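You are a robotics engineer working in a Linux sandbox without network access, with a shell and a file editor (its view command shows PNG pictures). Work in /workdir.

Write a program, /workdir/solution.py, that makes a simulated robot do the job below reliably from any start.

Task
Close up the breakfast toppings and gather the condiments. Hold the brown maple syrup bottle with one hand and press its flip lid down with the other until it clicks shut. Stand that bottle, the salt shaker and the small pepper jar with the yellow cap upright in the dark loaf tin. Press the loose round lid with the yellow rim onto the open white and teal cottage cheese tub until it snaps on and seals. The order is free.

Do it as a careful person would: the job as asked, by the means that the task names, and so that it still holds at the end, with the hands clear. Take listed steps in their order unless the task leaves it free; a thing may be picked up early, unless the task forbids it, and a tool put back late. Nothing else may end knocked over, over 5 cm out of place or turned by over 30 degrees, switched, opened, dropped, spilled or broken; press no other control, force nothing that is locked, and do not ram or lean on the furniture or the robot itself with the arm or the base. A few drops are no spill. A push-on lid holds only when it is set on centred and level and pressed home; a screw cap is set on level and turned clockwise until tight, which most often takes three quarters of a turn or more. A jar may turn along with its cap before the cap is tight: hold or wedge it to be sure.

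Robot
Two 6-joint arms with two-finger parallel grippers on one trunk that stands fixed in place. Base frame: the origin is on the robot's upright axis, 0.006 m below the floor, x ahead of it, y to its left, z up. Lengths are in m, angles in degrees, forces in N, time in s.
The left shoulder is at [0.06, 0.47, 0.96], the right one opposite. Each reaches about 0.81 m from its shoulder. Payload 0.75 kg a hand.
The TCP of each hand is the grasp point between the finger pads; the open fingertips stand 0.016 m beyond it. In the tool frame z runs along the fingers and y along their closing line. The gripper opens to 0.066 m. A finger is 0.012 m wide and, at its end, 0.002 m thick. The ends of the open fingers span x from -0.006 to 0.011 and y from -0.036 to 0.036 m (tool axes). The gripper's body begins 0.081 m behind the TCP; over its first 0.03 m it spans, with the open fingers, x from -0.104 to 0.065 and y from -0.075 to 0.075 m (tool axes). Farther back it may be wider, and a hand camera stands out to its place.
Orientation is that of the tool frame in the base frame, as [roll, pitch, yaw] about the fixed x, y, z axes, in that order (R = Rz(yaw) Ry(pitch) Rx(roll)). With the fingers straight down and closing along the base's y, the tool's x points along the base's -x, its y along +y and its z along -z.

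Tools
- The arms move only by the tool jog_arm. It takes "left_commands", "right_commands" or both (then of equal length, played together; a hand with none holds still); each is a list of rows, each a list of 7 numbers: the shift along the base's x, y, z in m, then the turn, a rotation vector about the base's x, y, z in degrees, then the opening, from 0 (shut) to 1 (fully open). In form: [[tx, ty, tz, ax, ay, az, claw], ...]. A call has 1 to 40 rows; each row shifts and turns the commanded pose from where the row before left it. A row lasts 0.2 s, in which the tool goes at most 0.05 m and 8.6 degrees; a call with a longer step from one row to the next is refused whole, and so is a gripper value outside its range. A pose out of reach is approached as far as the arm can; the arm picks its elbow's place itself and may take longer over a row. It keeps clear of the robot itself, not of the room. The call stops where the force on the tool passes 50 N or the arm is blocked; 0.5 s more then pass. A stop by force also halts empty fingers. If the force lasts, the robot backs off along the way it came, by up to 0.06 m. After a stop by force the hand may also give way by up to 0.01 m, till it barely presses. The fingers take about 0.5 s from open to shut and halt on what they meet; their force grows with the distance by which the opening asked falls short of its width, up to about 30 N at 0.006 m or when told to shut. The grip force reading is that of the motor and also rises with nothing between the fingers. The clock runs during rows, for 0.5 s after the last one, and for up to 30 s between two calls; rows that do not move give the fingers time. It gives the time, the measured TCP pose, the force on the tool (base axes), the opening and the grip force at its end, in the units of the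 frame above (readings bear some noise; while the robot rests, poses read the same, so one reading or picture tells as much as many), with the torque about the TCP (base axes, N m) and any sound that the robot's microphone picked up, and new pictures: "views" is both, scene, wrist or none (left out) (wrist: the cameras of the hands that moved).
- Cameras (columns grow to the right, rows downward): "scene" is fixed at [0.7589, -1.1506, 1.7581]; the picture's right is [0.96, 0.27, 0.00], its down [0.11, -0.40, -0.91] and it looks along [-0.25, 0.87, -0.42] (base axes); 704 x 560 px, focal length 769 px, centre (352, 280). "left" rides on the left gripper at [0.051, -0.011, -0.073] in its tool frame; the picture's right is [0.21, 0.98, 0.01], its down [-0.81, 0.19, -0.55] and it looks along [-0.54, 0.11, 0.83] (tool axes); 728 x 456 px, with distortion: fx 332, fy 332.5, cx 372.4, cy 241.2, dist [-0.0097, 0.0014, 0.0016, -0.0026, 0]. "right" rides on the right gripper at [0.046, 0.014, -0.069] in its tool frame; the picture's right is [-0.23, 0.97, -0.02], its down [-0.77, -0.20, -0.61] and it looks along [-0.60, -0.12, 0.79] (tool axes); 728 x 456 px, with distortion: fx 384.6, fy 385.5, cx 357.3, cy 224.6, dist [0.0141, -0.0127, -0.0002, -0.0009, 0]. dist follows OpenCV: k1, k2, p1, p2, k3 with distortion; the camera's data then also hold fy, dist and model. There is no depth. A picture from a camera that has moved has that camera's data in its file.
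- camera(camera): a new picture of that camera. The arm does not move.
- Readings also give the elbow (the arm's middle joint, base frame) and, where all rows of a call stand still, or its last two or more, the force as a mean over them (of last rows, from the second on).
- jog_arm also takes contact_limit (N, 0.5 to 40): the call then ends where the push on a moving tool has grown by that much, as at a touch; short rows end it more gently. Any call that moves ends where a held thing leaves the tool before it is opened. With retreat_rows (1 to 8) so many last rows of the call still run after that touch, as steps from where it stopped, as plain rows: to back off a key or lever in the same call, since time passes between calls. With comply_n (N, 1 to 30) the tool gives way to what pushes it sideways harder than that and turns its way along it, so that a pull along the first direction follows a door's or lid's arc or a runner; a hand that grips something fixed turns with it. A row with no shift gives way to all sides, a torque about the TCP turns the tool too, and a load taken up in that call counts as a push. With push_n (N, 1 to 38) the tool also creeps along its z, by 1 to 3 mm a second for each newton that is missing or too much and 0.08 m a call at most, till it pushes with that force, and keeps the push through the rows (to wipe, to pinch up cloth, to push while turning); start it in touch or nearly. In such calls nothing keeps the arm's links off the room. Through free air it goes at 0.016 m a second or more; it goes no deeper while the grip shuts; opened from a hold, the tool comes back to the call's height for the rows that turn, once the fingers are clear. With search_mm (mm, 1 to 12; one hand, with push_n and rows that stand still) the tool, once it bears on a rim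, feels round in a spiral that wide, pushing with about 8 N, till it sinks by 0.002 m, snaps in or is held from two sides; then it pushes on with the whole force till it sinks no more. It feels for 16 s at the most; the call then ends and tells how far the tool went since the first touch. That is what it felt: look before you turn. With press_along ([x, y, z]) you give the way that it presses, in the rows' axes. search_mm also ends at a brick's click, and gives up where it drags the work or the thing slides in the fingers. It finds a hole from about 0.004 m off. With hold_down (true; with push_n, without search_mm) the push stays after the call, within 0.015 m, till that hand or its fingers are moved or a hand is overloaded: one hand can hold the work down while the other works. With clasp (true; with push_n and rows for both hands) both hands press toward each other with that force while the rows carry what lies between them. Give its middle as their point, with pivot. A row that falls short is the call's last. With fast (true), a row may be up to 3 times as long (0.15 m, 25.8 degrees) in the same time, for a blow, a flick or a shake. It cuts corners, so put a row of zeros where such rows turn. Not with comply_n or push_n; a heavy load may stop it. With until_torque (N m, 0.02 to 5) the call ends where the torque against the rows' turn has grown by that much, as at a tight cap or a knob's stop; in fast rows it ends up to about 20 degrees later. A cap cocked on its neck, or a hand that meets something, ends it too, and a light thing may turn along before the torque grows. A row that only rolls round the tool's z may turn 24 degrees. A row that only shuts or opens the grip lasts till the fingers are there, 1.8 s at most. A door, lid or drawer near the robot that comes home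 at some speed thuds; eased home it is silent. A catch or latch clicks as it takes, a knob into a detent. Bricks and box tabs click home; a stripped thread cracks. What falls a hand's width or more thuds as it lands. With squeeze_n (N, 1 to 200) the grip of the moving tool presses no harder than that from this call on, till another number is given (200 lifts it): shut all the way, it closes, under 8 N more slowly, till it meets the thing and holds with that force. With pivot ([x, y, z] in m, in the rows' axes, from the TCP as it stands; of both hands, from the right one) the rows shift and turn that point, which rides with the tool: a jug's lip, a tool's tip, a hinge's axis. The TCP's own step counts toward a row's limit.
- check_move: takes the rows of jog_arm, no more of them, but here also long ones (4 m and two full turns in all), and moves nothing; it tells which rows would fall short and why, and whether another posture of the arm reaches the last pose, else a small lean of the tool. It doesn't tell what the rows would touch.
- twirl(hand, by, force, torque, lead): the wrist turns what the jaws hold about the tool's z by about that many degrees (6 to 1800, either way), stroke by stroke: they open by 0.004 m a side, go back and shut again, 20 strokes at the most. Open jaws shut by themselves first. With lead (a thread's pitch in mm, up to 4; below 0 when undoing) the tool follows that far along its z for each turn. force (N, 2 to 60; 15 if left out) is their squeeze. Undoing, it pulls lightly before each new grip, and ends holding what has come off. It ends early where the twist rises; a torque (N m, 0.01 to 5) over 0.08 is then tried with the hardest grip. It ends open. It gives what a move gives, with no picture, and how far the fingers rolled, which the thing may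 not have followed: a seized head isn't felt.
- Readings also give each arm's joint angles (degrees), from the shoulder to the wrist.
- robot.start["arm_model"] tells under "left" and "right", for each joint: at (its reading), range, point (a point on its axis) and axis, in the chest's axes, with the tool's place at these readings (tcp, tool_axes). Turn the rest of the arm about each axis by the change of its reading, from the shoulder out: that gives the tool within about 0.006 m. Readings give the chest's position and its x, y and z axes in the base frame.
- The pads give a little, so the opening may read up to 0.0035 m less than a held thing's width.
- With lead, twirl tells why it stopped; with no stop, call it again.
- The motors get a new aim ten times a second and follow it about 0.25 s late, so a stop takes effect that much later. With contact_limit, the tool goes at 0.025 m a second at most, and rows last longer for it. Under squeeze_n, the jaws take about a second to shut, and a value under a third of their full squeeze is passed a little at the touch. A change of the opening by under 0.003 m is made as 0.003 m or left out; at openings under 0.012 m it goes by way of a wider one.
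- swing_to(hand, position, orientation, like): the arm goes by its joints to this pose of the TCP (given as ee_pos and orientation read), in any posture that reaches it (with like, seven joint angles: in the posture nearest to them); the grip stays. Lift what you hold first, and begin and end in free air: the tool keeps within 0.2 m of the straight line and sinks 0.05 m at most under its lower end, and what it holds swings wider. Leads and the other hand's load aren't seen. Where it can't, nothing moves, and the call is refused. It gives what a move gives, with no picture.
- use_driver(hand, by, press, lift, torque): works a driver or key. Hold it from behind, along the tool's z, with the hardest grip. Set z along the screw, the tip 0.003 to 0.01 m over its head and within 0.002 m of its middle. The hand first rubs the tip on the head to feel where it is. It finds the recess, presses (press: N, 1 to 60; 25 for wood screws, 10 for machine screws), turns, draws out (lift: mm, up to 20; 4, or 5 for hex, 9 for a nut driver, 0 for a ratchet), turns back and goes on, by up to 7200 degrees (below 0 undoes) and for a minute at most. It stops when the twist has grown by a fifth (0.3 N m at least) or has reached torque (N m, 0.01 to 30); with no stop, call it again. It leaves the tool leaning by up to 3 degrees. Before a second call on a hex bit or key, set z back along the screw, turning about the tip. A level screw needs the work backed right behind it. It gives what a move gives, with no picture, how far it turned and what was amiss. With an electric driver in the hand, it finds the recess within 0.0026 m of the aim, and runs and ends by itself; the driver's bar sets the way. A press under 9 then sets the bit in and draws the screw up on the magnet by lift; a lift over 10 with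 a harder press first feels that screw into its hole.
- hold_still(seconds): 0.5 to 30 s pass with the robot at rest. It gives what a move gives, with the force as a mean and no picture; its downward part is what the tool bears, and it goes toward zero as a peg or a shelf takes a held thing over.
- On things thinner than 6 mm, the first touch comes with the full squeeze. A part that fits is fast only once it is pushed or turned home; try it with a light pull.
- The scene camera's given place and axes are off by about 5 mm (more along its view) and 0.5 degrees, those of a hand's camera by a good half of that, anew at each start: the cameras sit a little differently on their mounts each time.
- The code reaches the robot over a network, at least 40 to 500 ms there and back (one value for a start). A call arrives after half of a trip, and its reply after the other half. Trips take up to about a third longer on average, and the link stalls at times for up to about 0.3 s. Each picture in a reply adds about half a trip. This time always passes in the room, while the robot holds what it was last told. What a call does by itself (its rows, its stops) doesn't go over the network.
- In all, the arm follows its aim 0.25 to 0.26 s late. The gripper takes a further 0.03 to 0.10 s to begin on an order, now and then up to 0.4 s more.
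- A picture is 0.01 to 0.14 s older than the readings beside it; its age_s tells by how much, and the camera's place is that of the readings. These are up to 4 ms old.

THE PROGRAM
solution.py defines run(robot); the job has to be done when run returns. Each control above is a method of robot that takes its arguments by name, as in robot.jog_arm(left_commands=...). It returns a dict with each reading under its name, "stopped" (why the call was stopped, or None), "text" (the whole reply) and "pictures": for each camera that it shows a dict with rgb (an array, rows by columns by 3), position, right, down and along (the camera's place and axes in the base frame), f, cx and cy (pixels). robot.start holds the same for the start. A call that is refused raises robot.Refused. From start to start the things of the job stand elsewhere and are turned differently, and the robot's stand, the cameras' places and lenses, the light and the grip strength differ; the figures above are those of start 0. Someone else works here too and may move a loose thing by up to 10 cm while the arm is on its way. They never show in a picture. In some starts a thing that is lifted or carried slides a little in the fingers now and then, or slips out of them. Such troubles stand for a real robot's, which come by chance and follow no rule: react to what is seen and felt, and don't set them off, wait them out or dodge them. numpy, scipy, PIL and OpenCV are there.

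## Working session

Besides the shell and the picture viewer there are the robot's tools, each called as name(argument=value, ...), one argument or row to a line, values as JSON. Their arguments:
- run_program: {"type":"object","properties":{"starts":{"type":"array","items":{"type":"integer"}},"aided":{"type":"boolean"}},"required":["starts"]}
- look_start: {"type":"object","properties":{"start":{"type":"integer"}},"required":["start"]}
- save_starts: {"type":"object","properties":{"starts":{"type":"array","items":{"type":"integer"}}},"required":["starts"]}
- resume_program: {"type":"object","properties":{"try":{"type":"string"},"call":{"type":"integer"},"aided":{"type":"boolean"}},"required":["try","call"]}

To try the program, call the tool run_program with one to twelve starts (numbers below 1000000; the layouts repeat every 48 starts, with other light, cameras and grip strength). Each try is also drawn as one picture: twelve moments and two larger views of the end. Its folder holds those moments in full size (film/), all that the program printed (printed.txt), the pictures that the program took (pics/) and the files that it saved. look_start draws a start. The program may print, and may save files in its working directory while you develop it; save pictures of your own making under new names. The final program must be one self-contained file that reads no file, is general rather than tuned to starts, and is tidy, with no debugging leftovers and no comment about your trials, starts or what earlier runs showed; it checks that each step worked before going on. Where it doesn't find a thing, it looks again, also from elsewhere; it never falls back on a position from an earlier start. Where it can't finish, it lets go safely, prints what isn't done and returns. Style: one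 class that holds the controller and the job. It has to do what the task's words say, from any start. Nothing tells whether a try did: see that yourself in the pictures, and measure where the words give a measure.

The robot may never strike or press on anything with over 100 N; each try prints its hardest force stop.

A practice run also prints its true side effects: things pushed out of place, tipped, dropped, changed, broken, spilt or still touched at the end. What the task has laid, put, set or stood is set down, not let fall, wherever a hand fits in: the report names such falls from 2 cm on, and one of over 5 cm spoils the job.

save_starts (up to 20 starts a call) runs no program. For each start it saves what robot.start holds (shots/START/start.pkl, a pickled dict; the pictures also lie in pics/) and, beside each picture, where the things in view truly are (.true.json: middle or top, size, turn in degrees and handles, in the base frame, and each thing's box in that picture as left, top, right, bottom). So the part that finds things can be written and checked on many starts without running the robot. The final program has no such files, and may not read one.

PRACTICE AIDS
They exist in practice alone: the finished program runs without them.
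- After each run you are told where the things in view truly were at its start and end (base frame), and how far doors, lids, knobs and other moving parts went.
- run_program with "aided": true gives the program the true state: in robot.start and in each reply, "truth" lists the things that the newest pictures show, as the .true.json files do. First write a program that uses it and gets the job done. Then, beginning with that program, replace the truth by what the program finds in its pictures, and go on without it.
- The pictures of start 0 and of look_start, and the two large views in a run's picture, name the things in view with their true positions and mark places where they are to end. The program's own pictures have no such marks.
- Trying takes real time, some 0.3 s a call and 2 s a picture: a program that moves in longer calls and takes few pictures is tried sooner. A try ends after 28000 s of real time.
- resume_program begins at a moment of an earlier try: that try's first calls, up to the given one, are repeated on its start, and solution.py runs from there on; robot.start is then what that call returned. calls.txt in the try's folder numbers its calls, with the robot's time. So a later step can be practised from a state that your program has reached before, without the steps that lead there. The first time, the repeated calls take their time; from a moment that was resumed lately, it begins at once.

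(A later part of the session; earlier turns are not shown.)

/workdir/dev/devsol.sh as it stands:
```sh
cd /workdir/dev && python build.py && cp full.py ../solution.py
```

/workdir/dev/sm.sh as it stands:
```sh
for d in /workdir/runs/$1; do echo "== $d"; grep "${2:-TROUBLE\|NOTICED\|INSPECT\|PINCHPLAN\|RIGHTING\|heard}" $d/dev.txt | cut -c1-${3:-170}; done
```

```bash
cd /workdir/dev && sh devsol.sh && cat rec.py && cat parts/40_things.py
```

```text
"dev harness: records every call, logs to a file, keeps state for resumes"
import os
os.environ['OMP_NUM_THREADS']=os.environ['OPENBLAS_NUM_THREADS']='1'
import pickle,sys,time,traceback,numpy as np,cv2
from kin import named
cv2.setNumThreads(1)
np.set_printoptions(precision=4,suppress=True,linewidth=200,legacy='1.25')
LOG=None
def log(*a):
    global LOG
    if LOG is None: LOG=open('dev.txt','w')
    print(*a,file=LOG,flush=True)
class Rec:
    def __init__(s,robot):
        s._r=robot; s.start=robot.start; s.Refused=robot.Refused; s.L=[]; s.keep(robot.start); s.truth=named(robot.start.get('truth') or [])
    def keep(s,r):
        s.L.append({**r,'pictures':{c:{k:v for k,v in p.items() if k!='rgb'} for c,p in (r.get('pictures') or {}).items()}})
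    def __getattr__(s,n):
        f=getattr(s._r,n)
        def g(**kw):
            r=f(**kw); s.keep({**r,'call':(n,kw)}); new=named(r.get('truth') or [])
            hs=[h for h in('left','right') if h+'_commands' in kw or kw.get('hand')==h]
            x=[l for l in r['text'].split('\n') if not l.startswith(('left_','right_','chest','time','head pan','taken')) and 'joints allow' not in l]
            who=[f.name for f in traceback.extract_stack()[-8:-1] if f.name not in('run','<module>','follow','move','g','w')]
            if n!='camera': log(f'  #{len(s.L)-1}',r.get('time_s'),'/'.join(who[-3:]),*[f"{h[0]}{len(kw.get(h+'_commands',[]))} {r[h+'_ee_pos']} F{r[h+'_contact_force']} w{r[h+'_width']} {r[h+'_grasp_force']}" for h in hs],r['stopped'] or '',x or '')
            for k,t in new.items():
                o=s.truth.get(k)
                if o and 'centre' in t and k!='jarlid' and (abs(t['now']-o['now'])>2 if 'now' in t else np.abs(np.subtract(t['centre'],o['centre'])).max()>.0015 or abs(t.get('tilt',0)-o.get('tilt',0))>1):
                    log('      TRUE',k,t['centre'],'by',(np.subtract(t['centre'],o['centre'])*1e3).round(),'tilt',t.get('tilt'),'yaw',t.get('yaw'),t.get('now',''))
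            s.truth.update(new)
            return r
        return g
    def save(s): pickle.dump(s.L,open('log.pkl','wb'))
def dump(j,name=None):
    n=len(j.robot.L)-1
    d={k:v for k,v in vars(j).items() if k not in('robot','views','ties','reading') and not callable(v)}; pickle.dump(d,open(f'{name or "s%d"%n}.pkl','wb')); log('STATE at call',n,'cpu',round(time.process_time()))
def restore(j,path):
    vars(j).update(pickle.load(open(path,'rb')))
    for t in [*j.things.values(),*j.load.values()]:
        if t: vars(t).setdefault('upturned',False)
#CONSTANTS

# Colours as ranges of log brightness, log red/green and log green/blue, relative to the counter.
COLOURS = {None: ((0, 0, 0), (0, 0, 0)), "white": ((0.0, -0.18, -0.16), (2, 0.06, 0.02)),
           "pale": ((-0.45, -0.15, -0.15), (0.35, 0.08, 0.05)), "grey": ((-2, -0.15, -0.15), (0.05, 0.1, 0.1)),
           "dark": ((-1.1, -0.08, -0.16), (-0.27, 0.08, 0.03)),
           "yellow": ((-0.5, -0.02, 0.25), (2, 0.25, 3)), "orange": ((-0.6, 0.2, 0.35), (2, 0.6, 3)),
           "brown": ((-1.0, 0.08, 0.03), (0, 0.5, 1))}

# Shapes as rings from the foot up: height, half length and half width in mm, squareness, whether the
# ring shows as an edge, and the colour from there to the next ring.
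SHAPES = {
    "tin": ((2, 117, 52, 20, True, "dark"), (70, 130, 66, 20, False, None), (74, 134.7, 70, 16, True, None),
            (75.5, 126, 61.5, 24, True, "dark")),
    "bottle": ((2, 37, 23.5, 2.6, True, None), (45, 37.5, 23.5, 2.6, False, "brown"),
               (108, 38.8, 24.2, 2.6, False, "brown"), (157, 18.5, 18.5, 2, False, None),
               (164, 20, 20, 2, True, "orange"), (178, 20, 20, 2, True, "orange")),
    "tub": ((1, 38.5, 38.5, 2, True, None), (15, 40, 40, 2, False, "white"), (118, 48.3, 48.3, 2, True, "white")),
    "lid": ((1, 52.2, 52.2, 2, True, "yellow"), (9, 52, 52, 2, True, "yellow"), (8.2, 41.5, 41.5, 2, True, None),
            (8.2, 36.5, 36.5, 2, True, "white")),
    "upturned lid": ((1, 52, 52, 2, True, "yellow"), (10, 52.2, 52.2, 2, True, None), (9.9, 50, 50, 2, False, None),
                     (2, 48, 48, 2, False, "yellow")),
    "jar": ((4, 22, 22, 2, True, None), (78, 22.8, 22.8, 2, False, None), (92, 21, 21, 2, True, "yellow"),
            (110.5, 20.3, 20.3, 2, True, "yellow")),
    "salt": ((3, 18, 18, 2, True, "pale"), (57, 17.5, 17.5, 2, True, "grey"), (74, 17.5, 17.5, 2, True, "grey"),
             (85, 17.8, 17.8, 2, True, None), (92, 9, 9, 2, False, None)),
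    "flap": ((-4, 20, 20, 2, True, "orange"), (4, 20, 20, 2, True, "orange"))}
SHAPES["shut bottle"] = (*SHAPES["bottle"][:-1], (186.5, 20, 20, 2, True, "orange"))

# Half length, half width and height of the things, which grow with the workplace: these are their
# sizes on a counter of the height FULL_SCALE.
SIZES = {"tin": (0.1347, 0.07, 0.0755), "bottle": (0.0388, 0.0248, 0.1793), "tub": (0.0483, 0.0483, 0.1178),
         "lid": (0.0528, 0.0528, 0.0103), "jar": (0.0232, 0.0232, 0.1115), "salt": (0.0227, 0.0227, 0.0948)}
FULL_SCALE, TIN_FLOOR = 0.928, 0.005
HINGE = np.array([0, 0.0199, 0.1803])
#FUNCTIONS

def mesh(thing):
    shut = thing.name == "bottle" and thing.flap < 10 * DEG
    return shape_mesh("shut " * int(shut) + "upturned " * thing.upturned + thing.name)


@cache
def shape_mesh(name):
    """Rings of points over a shape, with its normals and its directions round and up."""
    rings, circle = SHAPES[name], heading(np.arange(0.5, 40) * np.pi / 20)
    rings = ((rings[0][0], 1, 1, 2, False, rings[0][5]), *rings, (rings[-1][0], 1, 1, 2, False, None))
    loops = [(circle / np.linalg.norm(circle, power, axis=1)[:, None] * [x, y, 0] + z * UP) / 1000
             for z, x, y, power, _, _ in rings]
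    rows = []
    for low, high, below, above in zip(loops, loops[1:], rings, rings[1:]):
        count = round(np.linalg.norm(high - low, axis=1).mean() / (0.004 + rings[1][1] / 12000))
        parts = [((step + 0.5) / count, False, below[5]) for step in range(count)]
        for part, crease, colour in parts + [(0, True, None)] * below[4] + [(1, True, None)] * above[4]:
            points = low + part * (high - low)
            around = unit(np.roll(points, -1, 0) - np.roll(points, 1, 0))
            rows.append((points, np.cross(around, high - low), around, unit(high - low), crease, COLOURS[colour]))
    return [np.array(column) for column in zip(*rows)]


def outline(thing, eye):
    """What an eye sees of a thing, in the thing's own frame: edges with their directions, and spots
    with their colours."""
    points, normals, around, upward, crease, colour = mesh(thing)
    facing = (((eye - thing.position) @ thing.axes / thing.size - points) * normals).sum(2)
    onward = np.roll(facing, -1, 1)
    rim, front = (facing * onward < 0) & ~crease[:, None], (facing > 0) & crease[:, None]
    part = (facing[rim] / (facing[rim] - onward[rim]))[:, None]
    sides = points[rim] + part * (np.roll(points, -1, 1)[rim] - points[rim])
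    creases, once = np.unique(points[front].round(5), axis=0, return_index=True)
    rows, columns = np.nonzero((facing > 0) & colour.any((1, 2))[:, None])
    chosen = np.linspace(0, len(rows) - 1, min(len(rows), 47)).astype(int)
    return (np.vstack([sides, creases]), np.vstack([upward[rim], around[front][once]]),
            points[rows[chosen], columns[chosen]], colour[rows[chosen]])


def edge_layers(image):
    """Cosine and sine of twice the edges' direction, scaled by how much an edge stands out."""
    x, y = cv2.Scharr(image, -1, 1, 0, scale=1 / 32), cv2.Scharr(image, -1, 0, 1, scale=1 / 32)
    xx, yy, xy = (cv2.transform(both, np.ones((1, 3))) for both in (x * x, y * y, x * y))
    strength = 0.5 * (xx + yy) + blur(xx + yy, 2.5) + 0.03**2
    return blur(cv2.merge([(yy - xx) / strength, -2 * xy / strength]), 0.8)


def flap_pose(bottle, angle):
    """The middle and the axes of the bottle's flip lid when it stands open by an angle."""
    axes = bottle.axes @ rotation([-angle, 0, 0])
    return bottle.position + bottle.size[2] * (bottle.axes @ HINGE + axes @ [0, -0.0207, 0.0025]), axes


def changed(record, **changes):
    return SimpleNamespace(**{**vars(record), **changes})


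def fit_of(thing):
    return thing.fit


def middle(thing):
    return thing.position + mesh(thing)[0][-1, 0, 2] / 2 * thing.size[2] * thing.axes[:, 2]


def tub_top(tub):
    return tub.position + tub.size[2] * SIZES["tub"][2] * UP


def tilt(thing):
    return np.arccos(np.clip(thing.axes[2, 2], -1, 1))


def moved(thing, shift=0.0, turn=np.eye(3), pivot=None):
    """A thing shifted, and turned about a pivot or its middle."""
    pivot = middle(thing) if pivot is None else pivot
    return changed(thing, position=pivot + turn @ (thing.position - pivot) + shift, axes=turn @ thing.axes)

#INIT
        self.things = {}
        self.random = np.random.default_rng(0)
#BODY

    # ---------------------------------------------------------------- finding things

    def rate(self, thing, views, grain, positions, frames):
        """How well poses near a thing's own fit the pictures, seen `grain` metres to a pixel.

        Gives for each pose the summed fit and how many views' worth of the thing was in sight.
        """
        fit, sight = np.zeros((2, len(positions)))
        for view in views:
            limit = np.array(view.rgb.shape[1::-1])
            distance = np.linalg.norm(middle(thing) - view.position)
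            corners = project(view, thing.position + mesh(thing)[0][::3, ::10] * thing.size @ thing.axes.T)
            if (sample(view.free, corners / 4) > distance).mean() < 0.2:
                continue
            edges, directions, spots, colours = outline(thing, view.position)
            pixels = project(view, positions[:, None] + np.vstack([edges, spots]) @ frames.swapaxes(-1, -2))
            ends = project(view, thing.position + np.array([edges, edges + 0.001 * directions]) * thing.size @ thing.axes.T)
            slants = heading(2 * bearing(ends[1] - ends[0]))[:, :2]
            shrink = max(1.0, grain * view.lens[0, 0] / distance)
            low = np.clip(pixels.min(0).min(0) - 6 * shrink, 0, limit - 40).astype(int)
            high = np.clip(pixels.max(0).max(0) + 6 * shrink, low + 40, limit).astype(int)
            size = np.ceil((high - low) / shrink).astype(int)
            image = cv2.resize(view.rgb[low[1]:high[1], low[0]:high[0]], size, interpolation=cv2.INTER_AREA)
            image = np.log((blur(image / self.grey[view.camera], 0.6) + 0.15) / 1.15)
            seen, count = sample(view.free, pixels / 4) > distance, len(edges)
            pixels = (pixels - low + 0.5) * size / (high - low) - 0.5
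            along = (sample(edge_layers(image), pixels[:, :count]) * slants).sum(2)
            fit += (along * seen[:, :count]).mean(1)
            sight += seen[:, :count].mean(1)
            if len(spots):
                red, green, blue = cv2.split(sample(image, pixels[:, count:]))
                tint = np.array([(red + green + blue) / 3, red - green, green - blue])
                inside = np.minimum(tint - colours.T[:, :1], colours.T[:, 1:] - tint).min(0)
                fit += 0.15 * (np.clip(inside / 0.04, -1, 1) * seen[:, count:]).mean(1)
        return fit, sight

    def refine(self, thing, views, shift, turn, grains, stretch=0.0, pivot=None):
        """Improve a thing's pose and size by trying random changes of about the given sizes."""
        spread = np.r_[shift, turn, stretch, stretch]
        for grain in grains:
            centre = middle(thing) if pivot is None else pivot
            changes = self.random.normal(size=(60, 8)) * spread
            changes = np.vstack([changes, -changes])
            turns = Rotation.from_rotvec(changes[:, 3:6]).as_matrix()
            fit, _ = self.rate(thing, views, grain, centre + turns @ (thing.position - centre) + changes[:, :3],
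                               turns @ thing.axes * thing.size * np.exp(changes[:, None, [6, 6, 7]]))
            best = changes[np.argsort(-fit)[:14]]
            step, spread = best.mean(0), 0.3 * spread + 0.7 * np.sqrt((best**2).mean(0))
            size = np.clip(thing.size * np.exp(step[[6, 6, 7]]), *np.array([0.88, 1.12]) * self.counter / FULL_SCALE)
            thing = changed(moved(thing, step[:3], rotation(step[3:6]), centre), size=size)
        return self.judge(thing, views)

    def judge(self, thing, views):
        fit, sight = self.rate(thing, views, 0.0015, thing.position[None], thing.axes * thing.size)
        return changed(thing, fit=fit[0] / (sight[0] + 0.2 * max(len(views), 1)**0.5), sight=sight[0])

    def unhidden(self, views, thing):
        """The views with those parts struck out in which other things stand before a thing."""
        result = []
        for view in views:
            free = view.free.copy()
            for other in self.things.values():
                nearer = (np.linalg.norm((other.position - view.position)[:2])
                          < np.linalg.norm((thing.position - view.position)[:2]))
                if (other.position[2] > thing.position[2] + 0.08 or nearer and other.name not in (thing.name, "tin", "lid")
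                        and thing.position[2] < other.position[2] + 0.08):
                    pixels = project(view, other.position + mesh(other)[0] * other.size @ other.axes.T)
                    cv2.fillConvexPoly(free, cv2.convexHull(np.int32(pixels.reshape(-1, 2) / 4)), 0)
            result.append(changed(view, free=free))
        return result

    def support(self, name, points):
        """The height at which a thing would rest at some points."""
        height = np.where(points @ self.inward > self.edge, self.counter, PLATFORM_TOP)
        if name == "tin":
            return height
        tin = self.things["tin"]
        inside = (np.abs((points - tin.position) @ tin.axes) < tin.size * SIZES["tin"])[..., :2].all(-1)
        if name == "lid":
            top = tub_top(self.things["tub"])
            height = np.where(np.linalg.norm((points - top)[..., :2], axis=-1) < 0.035, top[2] - 0.004, height)
        return np.where(inside, self.counter + TIN_FLOOR, height)

    def search(self, thing, views, allowed, stretch=0.0):
        """The place among the allowed cells of the map where a thing fits best, resting as it does now."""
        length, width, height = SIZES[thing.name]
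        grain = 0.002 + 0.045 * length
        yaws = np.linspace(0, np.pi, max(1, round(2 * (length - width) / grain - 2)), endpoint=False)
        if np.sin(tilt(thing)) > 0.2:
            grain = 0.0045
            yaws = np.arange(0, 2 * np.pi, 6 * grain / max(height, 2 * length))
        spots = level_grid(MAP_LOW, MAP_HIGH, 1.7 * grain, middle(thing)[2] - self.support(thing.name, middle(thing)))
        spots = spots[on_map(allowed, spots)]
        spots[:, 2] += self.support(thing.name, spots)
        tiles = spots[:, :2] // (0.04 + 14 * grain)
        found = [self.judge(thing, views)]
        for tile in np.unique(tiles, axis=0):
            own, guesses = spots[(tiles == tile).all(1)], []
            clear = self.unhidden(views, moved(thing, own.mean(0) - middle(thing)))
            for yaw in yaws:
                guess = moved(thing, own.mean(0) - middle(thing), rot_z(yaw))
                positions = guess.position + own - own.mean(0)
                fit, sight = self.rate(guess, clear, grain, positions, guess.axes * thing.size)
                fit /= sight + 1
                guesses.append(changed(guess, position=positions[fit.argmax()], fit=fit.max()))
            found.append(max(guesses, key=fit_of))
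        found.sort(key=fit_of, reverse=True)
        return max((self.fit_resting(guess, views, stretch, True) for guess in found[:8]
                    if guess.fit >= 0.6 * found[0].fit - 0.1), key=fit_of)

    def fit_resting(self, thing, views, stretch=0.0, turn=False):
        """Fit a thing where it rests: its place and, if asked, its size and how it is turned."""
        length, width, _ = SIZES[thing.name]
        turn = turn and (length != width or np.sin(tilt(thing)) > 0.2)
        return self.refine(thing, self.unhidden(views, thing), (0.004, 0.004, 0), (0, 0, turn * min(0.007 / length, 0.18)),
                           np.geomspace(0.002 + 0.03 * length, 0.001, 9), stretch)

    def find_flap(self, bottle, views):
        """The bottle turned so that its hinge is where the open flip lid shows, with that lid's angle."""
        def flap(turn, angle, grain):
            guess = changed(bottle, axes=bottle.axes @ rot_z(turn * DEG), flap=angle * DEG)
            position, axes = flap_pose(guess, guess.flap)
            lid = changed(bottle, name="flap", position=position, axes=axes)
            fit, sight = self.rate(lid, views, grain, position[None], axes * lid.size)
            return fit[0] / (sight[0] + 0.3), turn, angle, guess

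        _, turn, angle, _ = max(flap(turn, angle, 0.004) for turn in (0, 180) for angle in range(6, 151, 12))
        for step in (6, 3, 1.5):
            _, turn, angle, best = max(flap(turn + a * step, angle + b * step, 0.0005 * step)
                                         for a, b in product((-1, 0, 1), repeat=2))
        if angle < 12:
            return changed(bottle, flap=max(angle, 1) * DEG)
        return best

    def find_things(self):
        """Search the map's taken cells within the arms' reach for all things of the job."""
        grid = level_grid(MAP_LOW, MAP_HIGH, CELL, self.counter)
        reach = np.min([np.linalg.norm((grid - SHOULDER[hand][0])[..., :2], axis=2) for hand in HANDS], 0)
        depth = CELL * ndimage.distance_transform_edt(ndimage.maximum_filter(self.clutter, 9))
        allowed = (reach < 0.78) & (grid @ self.inward > self.edge + 0.015) & (depth < 0.15)
        self.things = {}
        for name, (_, width, _) in SIZES.items():
            guess = SimpleNamespace(name=name, position=self.counter * UP + (self.edge + 0.01) * self.inward, axes=np.eye(3),
                                    size=np.full(3, self.counter / FULL_SCALE), flap=2.0 * (name == "bottle"), upturned=False)
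            thing = self.search(guess, self.views, allowed & (depth > max(0.8 * width - 0.02, 0)),
                                0.04 if name == "salt" else 0.01)
            self.things[name] = changed(thing, usual=thing.fit)
            allowed &= np.linalg.norm(grid - thing.position, axis=2) > width + 0.01
        self.things["bottle"] = self.find_flap(self.things["bottle"], self.views)
```

run_program(
  starts=[12,14,22,26,27,37],
  aided=true,
)

```text
start 12: the program ran to its end; ended at 354 s after 118 calls; force stops 0; side effects: none; picture: runs/053_start12/film.png
truly, at the start (base frame, m): maple flavor bottle middle [0.275, -0.017, 0.884], turned -113.0 degrees; maple flavor bottle flip lid middle [0.306, -0.03, 0.973], turned to 141.5 degrees (shut 0.0, open 150.0); loaf tin top [0.501, -0.001, 0.809], turned 97.0 degrees; spice jar middle [0.367, 0.167, 0.853], turned 16.0 degrees; salt shaker middle [0.276, -0.144, 0.846], turned 26.0 degrees; dairy tub middle [0.46, -0.202, 0.857], turned 152.0 degrees; lid middle [0.367, 0.167, 0.895], turned 16.0 degrees; lid middle [0.355, -0.245, 0.81], turned -47.0 degrees; loaf tin middle [0.501, -0.001, 0.838], turned 97.0 degrees; cereal bowl middle [0.583, -0.37, 0.836], turned -93.0 degrees; flour ramekin middle [0.301, -0.532, 0.827], turned -38.0 degrees
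truly, at the end (base frame, m): maple flavor bottle middle [0.509, -0.055, 0.888], turned 157.0 degrees; maple flavor bottle flip lid middle [0.51, -0.055, 0.971], turned to -0.0 degrees (shut 0.0, open 150.0); spice jar middle [0.503, 0.0, 0.856], turned -106.0 degrees; salt shaker middle [0.502, 0.056, 0.85], turned 64.0 degrees; dairy tub middle [0.46, -0.202, 0.857], turned 152.0 degrees; lid middle [0.503, 0.0, 0.898], turned -106.0 degrees; loaf tin middle [0.501, -0.001, 0.838], turned 97.0 degrees; lid middle [0.355, -0.245, 0.81], turned -47.0 degrees; plastic measuring cup middle [0.722, -0.237, 0.845], turned -104.0 degrees; cereal bowl middle [0.583, -0.37, 0.836], turned -93.0 degrees; island middle drawer middle [0.461, 0.027, 0.673], slid to 0.0 (shut 0.0, open 0.378); rolling pin middle [0.307, 0.637, 0.832], turned -109.0 degrees
truly, parts that move: maple flavor bottle flip lid turns from 0 (shut) to 150 (open) degrees: 141.5 at the start, -0 to 141.5 on the way, -0 at the end; island middle drawer slides from 0 (shut) to 378 (open) mm: 0 at the start, 0 to 0 on the way, 0 at the end
gave up (dev)

start 14: the program ran to its end; ended at 623 s after 220 calls; force stops 0; side effects: none; picture: runs/053_start14/film.png
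truly, at the start (base frame, m): maple flavor bottle middle [0.416, 0.189, 0.871], turned -25.0 degrees; maple flavor bottle flip lid middle [0.429, 0.216, 0.961], turned to 125.7 degrees (shut 0.0, open 150.0); spice jar middle [0.303, 0.03, 0.841], turned -48.0 degrees; salt shaker middle [0.4, 0.393, 0.832], turned 0.0 degrees; dairy tub middle [0.486, -0.112, 0.845], turned 84.0 degrees; lid middle [0.303, 0.03, 0.882], turned -48.0 degrees; lid middle [0.341, -0.1, 0.799], turned -137.0 degrees; loaf tin middle [0.57, 0.095, 0.827], turned 73.0 degrees; flour ramekin middle [0.352, -0.38, 0.816], turned -43.0 degrees; cereal bowl middle [0.601, -0.193, 0.824], turned -88.0 degrees
truly, at the end (base frame, m): maple flavor bottle middle [0.586, 0.143, 0.875], turned -167.0 degrees; maple flavor bottle flip lid middle [0.585, 0.144, 0.956], turned to -0.0 degrees (shut 0.0, open 150.0); spice jar middle [0.574, 0.093, 0.844], turned -117.0 degrees; salt shaker middle [0.56, 0.032, 0.836], turned 93.0 degrees; dairy tub middle [0.487, -0.111, 0.845], turned 84.0 degrees
truly, parts that move: maple flavor bottle flip lid turns from 0 (shut) to 150 (open) degrees: 125.7 at the start, -0 to 125.7 on the way, -0 at the end; island left drawer slides from 0 (shut) to 369 (open) mm: 0 at the start, 0 to 0 on the way, 0 at the end; island middle drawer slides from 0 (shut) to 369 (open) mm: 0 at the start, 0 to 0 on the way, 0 at the end
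All done.

start 22: the program ran to its end; ended at 610 s after 239 calls; force stops 0; side effects: none; picture: runs/053_start22/film.png
truly, at the start (base frame, m): maple flavor bottle middle [0.238, 0.138, 0.882], turned 48.0 degrees; maple flavor bottle flip lid middle [0.212, 0.162, 0.968], turned to 149.7 degrees (shut 0.0, open 150.0); loaf tin top [0.545, 0.273, 0.807], turned 61.0 degrees; spice jar middle [0.285, -0.019, 0.85], turned 147.0 degrees; salt shaker middle [0.298, 0.321, 0.843], turned -17.0 degrees; dairy tub middle [0.422, -0.045, 0.855], turned 130.0 degrees; flour ramekin middle [0.305, -0.491, 0.825], turned -143.0 degrees; lid middle [0.285, -0.019, 0.892], turned 147.0 degrees; loaf tin middle [0.545, 0.273, 0.836], turned 61.0 degrees; pastry blender middle [0.361, -0.664, 0.815], turned -90.0 degrees; teaspoon middle [0.494, -0.412, 0.81], turned -5.0 degrees
truly, at the end (base frame, m): maple flavor bottle middle [0.515, 0.221, 0.885], turned 158.0 degrees; maple flavor bottle flip lid middle [0.515, 0.221, 0.968], turned to -0.0 degrees (shut 0.0, open 150.0); loaf tin top [0.545, 0.273, 0.807], turned 61.0 degrees; spice jar middle [0.544, 0.265, 0.854], turned -174.0 degrees; salt shaker middle [0.571, 0.319, 0.847], turned 124.0 degrees; dairy tub middle [0.425, -0.044, 0.855], turned 128.0 degrees; flour ramekin middle [0.305, -0.491, 0.825], turned -143.0 degrees; rolling pin middle [0.314, 0.617, 0.829], turned -54.0 degrees
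truly, parts that move: maple flavor bottle flip lid turns from 0 (shut) to 150 (open) degrees: 149.7 at the start, -0 to 149.7 on the way, -0 at the end
Trouble: no free way for the arm
Trouble: no free way for the arm
Trouble: no free way for the arm
All done.

start 26: the program ran to its end; ended at 554 s after 246 calls; force stops 0; side effects: none; picture: runs/053_start26/film.png
truly, at the start (base frame, m): maple flavor bottle middle [0.362, 0.269, 0.863], turned 120.0 degrees; maple flavor bottle flip lid middle [0.34, 0.256, 0.957], turned to 105.9 degrees (shut 0.0, open 150.0); loaf tin top [0.581, 0.092, 0.79], turned 29.0 degrees; spice jar middle [0.335, 0.125, 0.832], turned 82.0 degrees; salt shaker middle [0.383, 0.062, 0.827], turned 163.0 degrees; dairy tub middle [0.42, -0.118, 0.837], turned 146.0 degrees; lid middle [0.335, 0.125, 0.874], turned 82.0 degrees; lid middle [0.307, -0.118, 0.791], turned -112.0 degrees; cereal bowl middle [0.529, -0.287, 0.816], turned -137.0 degrees; loaf tin middle [0.581, 0.092, 0.819], turned 29.0 degrees
truly, at the end (base frame, m): maple flavor bottle middle [0.53, 0.058, 0.867], turned 128.0 degrees; maple flavor bottle flip lid middle [0.53, 0.058, 0.948], turned to -0.0 degrees (shut 0.0, open 150.0); loaf tin top [0.581, 0.092, 0.79], turned 29.0 degrees; spice jar middle [0.572, 0.084, 0.836], turned 31.0 degrees; salt shaker middle [0.627, 0.115, 0.831], turned 92.0 degrees; dairy tub middle [0.414, -0.11, 0.837], turned 147.0 degrees; flour ramekin middle [0.297, -0.445, 0.808], turned -149.0 degrees
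truly, parts that move: maple flavor bottle flip lid turns from 0 (shut) to 150 (open) degrees: 105.9 at the start, -0 to 105.9 on the way, -0 at the end; island middle drawer slides from 0 (shut) to 369 (open) mm: 0 at the start, 0 to 0 on the way, 0 at the end
Trouble: a move fell short: stopped in row 4 (left hand): the held thing left the tool; the commanded pose is now the measured one
All done.

start 27: the program ran to its end; ended at 728 s after 179 calls; force stops 0; side effects: syrup bottle tipped; syrup bottle was dropped, not set down; picture: runs/053_start27/film.png
truly, at the start (base frame, m): maple flavor bottle middle [0.278, 0.095, 0.878], turned 7.0 degrees; maple flavor bottle flip lid middle [0.274, 0.123, 0.972], turned to 114.3 degrees (shut 0.0, open 150.0); loaf tin top [0.53, 0.163, 0.804], turned -58.0 degrees; spice jar middle [0.284, 0.216, 0.847], turned 62.0 degrees; salt shaker middle [0.273, -0.126, 0.844], turned 179.0 degrees; dairy tub middle [0.448, -0.136, 0.851], turned 177.0 degrees; lid middle [0.284, 0.216, 0.888], turned 62.0 degrees; lid middle [0.299, -0.261, 0.805], turned -110.0 degrees; loaf tin middle [0.53, 0.163, 0.833], turned -58.0 degrees; cereal bowl middle [0.517, -0.324, 0.831], turned -133.0 degrees
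truly, at the end (base frame, m): maple flavor bottle middle [0.507, 0.186, 0.851], turned 45.0 degrees; maple flavor bottle flip lid middle [0.453, 0.239, 0.882], turned to -0.0 degrees (shut 0.0, open 150.0); spice jar middle [0.544, 0.082, 0.853], turned 176.0 degrees; salt shaker middle [0.577, 0.106, 0.848], turned 168.0 degrees; dairy tub middle [0.448, -0.136, 0.851], turned 177.0 degrees; biscuit ring middle [0.631, 0.339, 0.837], turned -28.0 degrees; loaf tin middle [0.522, 0.165, 0.833], turned -56.0 degrees; lid middle [0.548, 0.067, 0.891], turned 176.0 degrees; rolling pin middle [0.3, 0.53, 0.826], turned -84.0 degrees; fork middle [0.79, 0.395, 0.81], turned 178.0 degrees
truly, parts that move: maple flavor bottle flip lid turns from 0 (shut) to 150 (open) degrees: 114.3 at the start, -0 to 114.3 on the way, -0 at the end; island middle drawer slides from 0 (shut) to 373 (open) mm: 0 at the start, 0 to 0 on the way, 0 at the end
Trouble: the bottle is not to be seen
Trouble: the bottle is not to be seen
Trouble: the bottle is not to be seen
gave up (dev)

start 37: the program ran to its end; ended at 836 s after 326 calls; force stops 0; side effects: none; picture: runs/053_start37/film.png
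truly, at the start (base frame, m): maple flavor bottle middle [0.275, 0.08, 0.877], turned 61.0 degrees; maple flavor bottle flip lid middle [0.246, 0.096, 0.965], turned to 138.4 degrees (shut 0.0, open 150.0); loaf tin top [0.48, 0.173, 0.805], turned -34.0 degrees; spice jar middle [0.275, 0.188, 0.847], turned 66.0 degrees; salt shaker middle [0.401, -0.095, 0.842], turned -59.0 degrees; dairy tub middle [0.557, -0.174, 0.851], turned 5.0 degrees; lid middle [0.275, 0.188, 0.888], turned 66.0 degrees; lid middle [0.318, -0.211, 0.805], turned -97.0 degrees; loaf tin middle [0.48, 0.173, 0.833], turned -34.0 degrees; rolling pin middle [0.285, 0.481, 0.824], turned -102.0 degrees
truly, at the end (base frame, m): maple flavor bottle middle [0.431, 0.207, 0.881], turned 66.0 degrees; maple flavor bottle flip lid middle [0.432, 0.207, 0.962], turned to -0.0 degrees (shut 0.0, open 150.0); spice jar middle [0.478, 0.18, 0.851], turned -108.0 degrees; salt shaker middle [0.533, 0.138, 0.846], turned -93.0 degrees; dairy tub middle [0.557, -0.175, 0.851], turned 3.0 degrees; rolling pin middle [0.285, 0.481, 0.824], turned -102.0 degrees; flour ramekin middle [0.391, -0.592, 0.822], turned -129.0 degrees
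truly, parts that move: maple flavor bottle flip lid turns from 0 (shut) to 150 (open) degrees: 138.4 at the start, -0 to 138.4 on the way, -0 at the end; island right drawer slides from 0 (shut) to 369 (open) mm: 0 at the start, 0 to 0 on the way, 0 at the end; island middle drawer slides from 0 (shut) to 369 (open) mm: 0 at the start, 0 to 0 on the way, 0 at the end
Trouble: a move fell short: out of reach
Trouble: a move fell short: out of reach
Trouble: a move fell short: out of reach
All done.
```

```bash
cd /workdir/dev && sh sm.sh '053*' 'TROUBLE\|NOTICED\|INSPECT\|PINCHPLAN\|CLASPPLAN\|RIGHTING\|heard\|SLID' 190
```

```text
== /workdir/runs/053_start12
  #89 269.3 shut_bottle/press/push r18 [0.2781, -0.0181, 1.0044] F[10.3, 0.5, 27.6] w0.0 18.8  ['heard: click']
PINCHPLAN 22.0 right [ 0.2584 -0.218   0.8028] [  0.45  25.   -90.  ]
CLASPPLAN lid 5.6 [-0.0069  0.0394  0.    ] -80
CLASPPLAN tub 55.9 [-0.115   0.1992  0.    ] -100
TROUBLE RuntimeError('there is no room to take the lid')
== /workdir/runs/053_start14
LOAD jar SLID [ 2.6 -2.   0.8] [ 1.   5.5 -0.7] fit 0.51 vs true [-3.5  2.1 -1.6] 5 1
  #103 322.3 shut_bottle/press/push l18 [0.2842, 0.0601, 0.9654] F[0.5, -8.4, 17.0] w0.0 17.0  ['heard: click']
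PINCHPLAN 39.7 right [ 0.2585 -0.3105  0.7939] [-13.6  25.  -90. ]
CLASPPLAN lid 0.9 [0. 0. 0.] -100
CLASPPLAN tub 1.1 [0. 0. 0.] -60
INSPECT lid [ 0.4812 -0.1096  0.8904] yaw0 tilt0.3 fit0.81/0.82 s2.8 tub [ 0.4813 -0.1096  0.7939] yaw0 tilt0.0 fit0.70/0.70 s10.9 rel [-0.1  0.1 96.5]
  #202 559.5 seal_tub/press/push r18 [0.4864, -0.1066, 0.9174] F[7.3, 6.9, 28.0] w0.0 17.2  ['heard: snap']
INSPECT lid [ 0.4817 -0.1089  0.889 ] yaw0 tilt0.4 fit0.83/0.82 s3.0 tub [ 0.4813 -0.1096  0.7939] yaw0 tilt0.0 fit0.70/0.70 s10.9 rel [ 0.4  0.8 95.1]
== /workdir/runs/053_start22
  #77 212.5 shut_bottle/press/push l18 [0.2377, 0.1307, 0.9892] F[-1.2, -0.7, 18.9] w0.0 25.6  ['heard: click']
LOAD bottle SLID [-0.9  4.7 -0.4] [-1.2 -1.2  1.6] fit 0.55 vs true [ 3.4 -2.3  1.8] 2 3
PINCHPLAN 66.4 left [0.2278 0.0707 0.8033] [-0.15 25.   90.  ]
CLASPPLAN lid 1.4 [0. 0. 0.] -50
CLASPPLAN tub 0.1 [0. 0. 0.] -90
INSPECT lid [ 0.4244 -0.044   0.9043] yaw0 tilt4.7 fit0.79/0.76 s2.9 tub [ 0.4246 -0.0474  0.8033] yaw0 tilt0.0 fit0.66/0.66 s10.4 rel [ -0.2   3.4 101. ]
TROUBLE RuntimeError('no free way for the arm')
TROUBLE RuntimeError('no free way for the arm')
TROUBLE RuntimeError('no free way for the arm')
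INSPECT lid [ 0.4265 -0.0481  0.9016] yaw-0 tilt0.7 fit0.79/0.76 s3.0 tub [ 0.4246 -0.0474  0.8033] yaw0 tilt0.0 fit0.66/0.66 s10.4 rel [ 1.9 -0.7 98.3]
  #220 546.5 seal_tub/press/push r18 [0.4299, -0.0503, 0.9264] F[10.6, 11.1, 29.4] w0.0 26.2  ['heard: snap']
INSPECT lid [ 0.4279 -0.0458  0.9002] yaw-0 tilt0.2 fit0.76/0.76 s3.0 tub [ 0.4246 -0.0474  0.8033] yaw0 tilt0.0 fit0.66/0.66 s10.4 rel [ 3.3  1.6 96.9]
== /workdir/runs/053_start26
TROUBLE RuntimeError('a move fell short: stopped in row 4 (left hand): the held thing left the tool; the commanded pose is now the measured one')
LOAD bottle SLID [-1.  -1.9  6.3] [ 2.1 -1.4 -1.8] fit 0.51 vs true [7.5 3.  0.9] 2 2
  #135 311.8 shut_bottle/press/push r18 [0.3244, 0.0093, 0.9606] F[0.0, 3.4, 16.0] w0.0 25.8  ['heard: click']
PINCHPLAN 11.7 right [ 0.2734 -0.1127  0.7861] [-20.45  25.   -90.  ]
CLASPPLAN lid 1.7 [0. 0. 0.] -100
CLASPPLAN tub 0.2 [0. 0. 0.] -80
INSPECT lid [ 0.4208 -0.1096  0.8832] yaw0 tilt0.1 fit0.79/0.81 s2.7 tub [ 0.4276 -0.1158  0.7861] yaw0 tilt0.0 fit0.66/0.66 s10.7 rel [-6.8  6.2 97.2]
  #228 500.4 seal_tub/press/push r18 [0.4184, -0.1119, 0.907] F[4.7, 3.1, 26.2] w0.0 22.7  ['heard: snap']
INSPECT lid [ 0.4217 -0.1081  0.8826] yaw0 tilt0.2 fit0.81/0.81 s3.0 tub [ 0.4276 -0.1158  0.7861] yaw0 tilt0.0 fit0.66/0.66 s10.7 rel [-5.9  7.7 96.6]
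== /workdir/runs/053_start27
  #84 252.7 shut_bottle/press/push l18 [0.2835, 0.0953, 0.975] F[2.0, 1.3, 18.6] w0.0 26.2  ['heard: click']
TROUBLE RuntimeError('the bottle is not to be seen')
TROUBLE RuntimeError('the bottle is not to be seen')
TROUBLE RuntimeError('the bottle is not to be seen')
TROUBLE RuntimeError('the bottle is not to be seen')
== /workdir/runs/053_start37
  #86 233.9 shut_bottle/press/push r18 [0.2878, 0.0745, 0.9797] F[1.4, 17.4, 28.4] w0.0 25.7  ['heard: click']
PINCHPLAN 15.2 right [ 0.2709 -0.3638  0.7992] [-12.3  25.  -90. ]
CLASPPLAN lid 1.1 [0. 0. 0.] -60
CLASPPLAN tub 56.0 [-0.0919  0.0771  0.    ] -70
PINCHPLAN 14.6 right [ 0.2712 -0.3711  0.7992] [-12.3  25.  -90. ]
CLASPPLAN lid 5.3 [0.0295 0.1674 0.    ] -60
CLASPPLAN tub 56.0 [-0.0919  0.0771  0.    ] -70
PINCHPLAN 14.3 right [ 0.2711 -0.3691  0.7992] [-12.3  25.  -90. ]
CLASPPLAN lid 5.1 [0.0295 0.1674 0.    ] -60
CLASPPLAN tub 56.0 [-0.0919  0.0771  0.    ] -70
PINCHPLAN 14.6 right [ 0.2712 -0.3692  0.7992] [-12.3  25.  -90. ]
CLASPPLAN lid 5.3 [0.0295 0.1674 0.    ] -60
CLASPPLAN tub 56.0 [-0.0919  0.0771  0.    ] -70
PINCHPLAN 14.3 right [ 0.2711 -0.368   0.7992] [-12.3  25.  -90. ]
CLASPPLAN lid 5.1 [0.0295 0.1674 0.    ] -60
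CLASPPLAN tub 56.0 [-0.0919  0.0771  0.    ] -70
PINCHPLAN 13.8 right [ 0.2693 -0.368   0.7992] [-12.3  25.  -90. ]
CLASPPLAN lid 5.2 [0.0295 0.1674 0.    ] -60
CLASPPLAN tub 56.0 [-0.0919  0.0771  0.    ] -70
TROUBLE RuntimeError('a move fell short: out of reach')
PINCHPLAN 14.3 right [ 0.2711 -0.3685  0.7992] [-12.3  25.  -90. ]
CLASPPLAN lid 5.0 [0.0295 0.1674 0.    ] -50
CLASPPLAN tub 56.0 [-0.0919  0.0771  0.    ] -70
PINCHPLAN 11.1 right [ 0.2725 -0.3676  0.7992] [-12.3  25.  -90. ]
CLASPPLAN lid 5.2 [0.0295 0.1674 0.    ] -60
CLASPPLAN tub 56.0 [-0.0919  0.0771  0.    ] -70
TROUBLE RuntimeError('a move fell short: out of reach')
PINCHPLAN 11.0 right [ 0.2726 -0.3676  0.7992] [-12.3  25.  -90. ]
CLASPPLAN lid 5.2 [0.0295 0.1674 0.    ] -60
CLASPPLAN tub 56.0 [-0.0919  0.0771  0.    ] -70
TROUBLE RuntimeError('a move fell short: out of reach')
PINCHPLAN 11.2 right [ 0.2724 -0.3672  0.7992] [-12.3  25.  -90. ]
CLASPPLAN lid 5.2 [0.0295 0.1674 0.    ] -60
CLASPPLAN tub 56.0 [-0.0919  0.0771  0.    ] -70
INSPECT lid [ 0.5648 -0.1748  0.8999] yaw-0 tilt5.9 fit0.79/0.79 s3.0 tub [ 0.5619 -0.1741  0.7992] yaw0 tilt0.0 fit0.57/0.57 s13.3 rel [  2.9  -0.7 100.7]
INSPECT lid [ 0.5615 -0.1749  0.8976] yaw-0 tilt0.2 fit0.78/0.79 s3.0 tub [ 0.5619 -0.1741  0.7992] yaw0 tilt0.0 fit0.57/0.57 s13.3 rel [-0.4 -0.8 98.4]
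  #308 780.2 seal_tub/press/push r18 [0.5631, -0.1736, 0.9232] F[8.1, 6.1, 37.0] w0.0 25.8  ['heard: snap']
INSPECT lid [ 0.5625 -0.1742  0.896 ] yaw-0 tilt0.4 fit0.76/0.79 s3.0 tub [ 0.5619 -0.1741  0.7992] yaw0 tilt0.0 fit0.57/0.57 s13.3 rel [ 0.6 -0.1 96.8]
```

View /workdir/runs/053_start27/film.png

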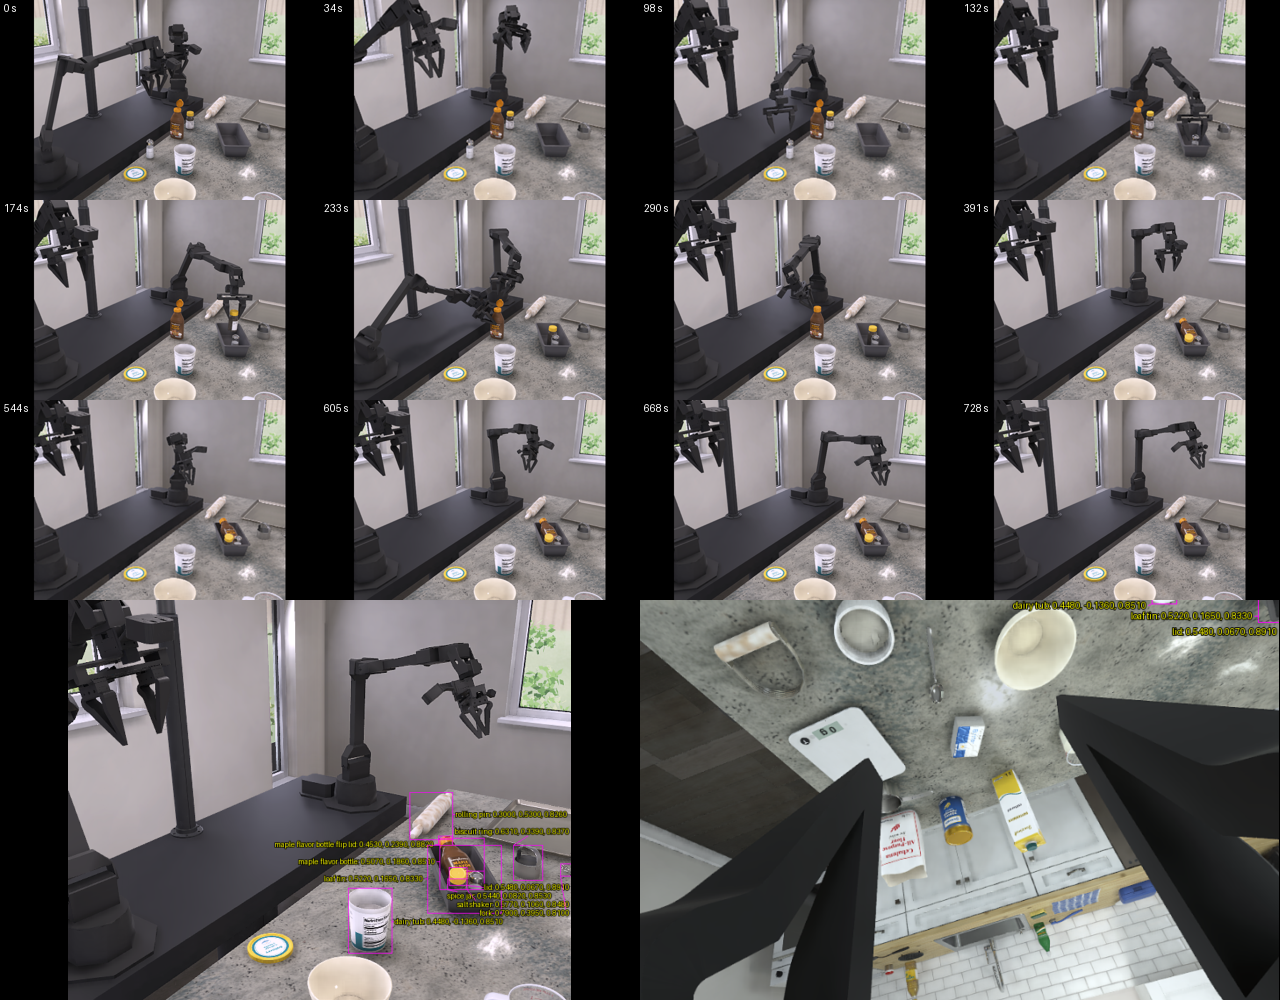

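```bash
cd /workdir/runs/053_start27 && awk '/PLAN bottle/{p=1} p' dev.txt | head -60 | cut -c1-200; ls pics | tail -80 | head -30 | tr '\n' ' '
```

```text
PLAN bottle 1.3 l h0.169 l30 r180 c0.0 q[-73.  20.  88.  30.  79.  73.] -> l h0.169 l30 r180 c0.0 q[-41.  24.  81.  30.  63. 107.] [0.5107 0.205  0.8039]
  #92 280.9 grasp/park/go r29 [0.266, -0.4649, 1.2489] F[0.6, 1.4, -11.0] w0.0601 0.1  
  #93 289.2 pick_up/grasp/go l30 [0.2587, 0.0848, 0.9814] F[-0.7, -4.2, 6.4] w0.066 0.1  
  #94 290.4 confirm/confirm/take_pictures l1 [0.2587, 0.0848, 0.9814] F[-0.5, -1.7, 5.3] w0.066 0.1  
CONFIRM bottle [0.2846 0.0937 0.7995] yaw7 tilt0.0 fit0.63/0.63 s11.3 shift [-1.2  0.   0. ]
  #95 292.9 pick_up/grasp/line l3 [0.2675, 0.0954, 0.9763] F[3.8, -18.4, 1.0] w0.0551 0.1  
  #96 294.6 grasp/line/settle l3 [0.2698, 0.0955, 0.9784] F[5.3, -18.4, 0.4] w0.0551 0.1  
  #97 296.5 pick_up/grasp/line l5 [0.2804, 0.1009, 0.9591] F[-1.5, -1.7, 5.8] w0.0551 0.0  
  #98 298.2 grasp/line/settle l3 [0.2797, 0.1021, 0.9547] F[-0.6, -4.4, 5.1] w0.0551 0.1  
  #99 299.9 grasp/line/settle l3 [0.2797, 0.1021, 0.9547] F[-0.1, 0.4, 3.6] w0.0551 0.0  
  #100 301.4 grasp/line/settle l3 [0.2809, 0.102, 0.9552] F[1.6, -4.0, 6.2] w0.0551 0.0  
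  #101 303.2 pick_up/grasp/set_fingers l3 [0.2812, 0.1021, 0.9555] F[0.1, 0.8, 3.5] w0.037 33.0  
  #102 305.0 attempt/carry/line l4 [0.2783, 0.101, 0.9777] F[0.3, -1.4, -12.7] w0.037 32.9  
      TRUE maple flavor bottle [0.273, 0.095, 0.9] by [-4.  0. 22.] tilt 1 yaw 7.0 
  #103 310.3 carry/set_down/go l21 [0.497, 0.2124, 1.0466] F[-15.5, 12.2, -7.8] w0.0363 33.0  
      TRUE maple flavor bottle [0.497, 0.205, 0.971] by [224. 110.  71.] tilt 3 yaw 0.0 
  #104 311.4 check_load/check_load/take_pictures l1 [0.497, 0.2124, 1.0467] F[-15.7, 12.7, -9.0] w0.0363 33.0  
LOAD bottle same vs true [6.7 0.8 0.5] 1 3
  #105 314.0 carry/set_down/line l3 [0.5032, 0.2121, 1.0418] F[3.0, -4.3, 2.9] w0.0363 32.8  
      TRUE maple flavor bottle [0.505, 0.204, 0.966] by [ 8. -1. -5.] tilt 4 yaw 0.0 
  #106 316.8 carry/set_down/line l9 [0.5041, 0.2119, 0.9704] F[0.2, -2.2, 3.2] w0.0363 33.1  
      TRUE maple flavor bottle [0.506, 0.203, 0.894] by [  1.  -1. -72.] tilt 4 yaw 0.0 
      TRUE spice jar [0.532, 0.16, 0.851] by [ 1. -2.  0.] tilt 0 yaw 144.0 
  #107 318.7 carry/set_down/line l4 [0.5061, 0.213, 0.9585] F[5.0, -5.8, 8.4] w0.0363 33.1  
      TRUE maple flavor bottle [0.507, 0.203, 0.882] by [  1.   0. -12.] tilt 4 yaw 0.0 
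  #108 320.9 set_down/release/set_fingers l3 [0.5062, 0.2128, 0.9584] F[2.2, -2.4, 1.2] w0.0545 0.1  
      TRUE maple flavor bottle [0.508, 0.199, 0.882] by [ 1. -4.  0.] tilt 1 yaw 1.0 
  #109 322.7 set_down/release/line l4 [0.4881, 0.2076, 0.9787] F[1.1, 0.3, -13.0] w0.0545 0.0  
      TRUE maple flavor bottle [0.504, 0.182, 0.894] by [ -4. -17.  12.] tilt 13 yaw -8.0 
      TRUE spice jar [0.527, 0.125, 0.851] by [ -5. -35.   0.] tilt 0 yaw 161.0 
  #110 326.9 locate/look_at/go l16 [0.4966, 0.2811, 1.0225] F[18.9, -8.4, 4.8] w0.066 0.1  
      TRUE maple flavor bottle [0.507, 0.185, 0.851] by [  3.   3. -43.] tilt 68 yaw 44.0 
      TRUE spice jar [0.544, 0.082, 0.853] by [ 17. -43.   2.] tilt 22 yaw 176.0 
      TRUE salt shaker [0.577, 0.106, 0.848] by [12. -2.  0.] tilt 0 yaw 168.0 
      TRUE loaf tin [0.522, 0.165, 0.833] by [-7.  2.  0.] tilt 0 yaw -56.0 
  #111 328.1 locate/look_at/take_pictures l1 [0.4966, 0.2811, 1.0225] F[19.4, -8.7, 5.6] w0.066 0.0  
  #112 334.6 locate/look_at/go l25 [0.4375, 0.175, 1.021] F[-8.7, 11.2, -1.3] w0.066 0.1  
  #113 335.8 locate/look_at/take_pictures l1 [0.4378, 0.1745, 1.0208] F[-8.6, 10.8, -1.7] w0.066 0.2  
  #114 342.2 locate/look_at/go l24 [0.4807, 0.2945, 1.0754] F[-14.9, 6.1, -9.8] w0.066 0.0  
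  #115 343.4 locate/look_at/take_pictures l1 [0.4807, 0.2945, 1.0754] F[-14.9, 7.3, -9.2] w0.066 0.2  
  #116 348.2 locate/look_at/go l17 [0.4399, 0.1317, 1.0672] F[-12.0, 22.0, -7.0] w0.066 0.1  
  #117 349.3 locate/look_at/take_pictures l1 [0.4399, 0.1316, 1.0672] F[-11.2, 20.3, -7.0] w0.066 0.2  
  #118 355.6 locate/look_at/go l25 [0.3683, 0.2608, 1.0363] F[8.5, -8.3, 2.3] w0.066 0.0  
  #119 356.8 locate/look_at/take_pictures l1 [0.3683, 0.2608, 1.0363] F[9.1, -7.6, 2.6] w0.066 0.1  
  #120 389.8 locate/look_at/go l9 [0.3554, 0.2658, 1.1245] F[-10.3, 6.7, -11.0] w0.066 0.0  
  #121 391.1 locate/look_at/take_pictures l1 [0.3554, 0.2658, 1.1246] F[-11.3, 7.0, -11.1] w0.066 0.2  
  #122 396.7 locate/look_at/go l21 [0.526, 0.369, 1.1166] F[-24.2, 3.6, -15.1] w0.066 0.1  
  #123 397.9 locate/look_at/take_pictures l1 [0.5261, 0.369, 1.1167] F[-23.7, 2.8, -14.8] w0.066 0.2  
  #124 402.9 locate/look_at/go l18 [0.4259, 0.1517, 1.1659] F[-6.3, 9.0, -4.6] w0.066 0.1  
  #125 404.1 locate/look_at/take_pictures l1 [0.4259, 0.1516, 1.1659] F[-5.5, 8.5, -4.2] w0.066 0.1  
TROUBLE RuntimeError('the bottle is not to be seen')
STEP let_go ['right']
  #126 435.5 attempt/let_go/relax r1 [0.2634, -0.4664, 1.2567] F[-3.2, 2.7, -13.8] w0.0601 0.0  
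STEP let_go ['left']
  #127 436.6 attempt/let_go/relax l1 [0.4259, 0.1527, 1.1617] F[4.6, -6.1, 6.5] w0.066 0.1  
STATE at call 127 cpu 271
STEP locate ['bottle']
  #128 439.3 locate/look_at/go l8 [0.4374, 0.1626, 1.0087] F[1.3, -3.7, 5.5] w0.066 0.0  
  #129 440.5 locate/look_at/take_pictures l1 [0.4374, 0.1626, 1.0087] F[0.9, -3.3, 6.1] w0.066 0.2  
  #130 445.8 locate/look_at/go l19 [0.4712, 0.273, 1.0171] F[2.1, -1.2, 5.8] w0.066 0.0  
139_scene.json 139_scene.png 141_left.json 141_left.png 143_left.json 143_left.png 146_left.json 146_left.png 146_scene.json 146_scene.png 148_left.json 148_left.png 150_left.json 150_left.png 155_left.json 155_left.png 155_scene.json 155_scene.png 157_left.json 157_left.png 159_left.json 159_left.png 159_scene.json 159_scene.png 161_left.json 161_left.png 163_left.json 163_left.png 166_left.json 166_left.png 
```

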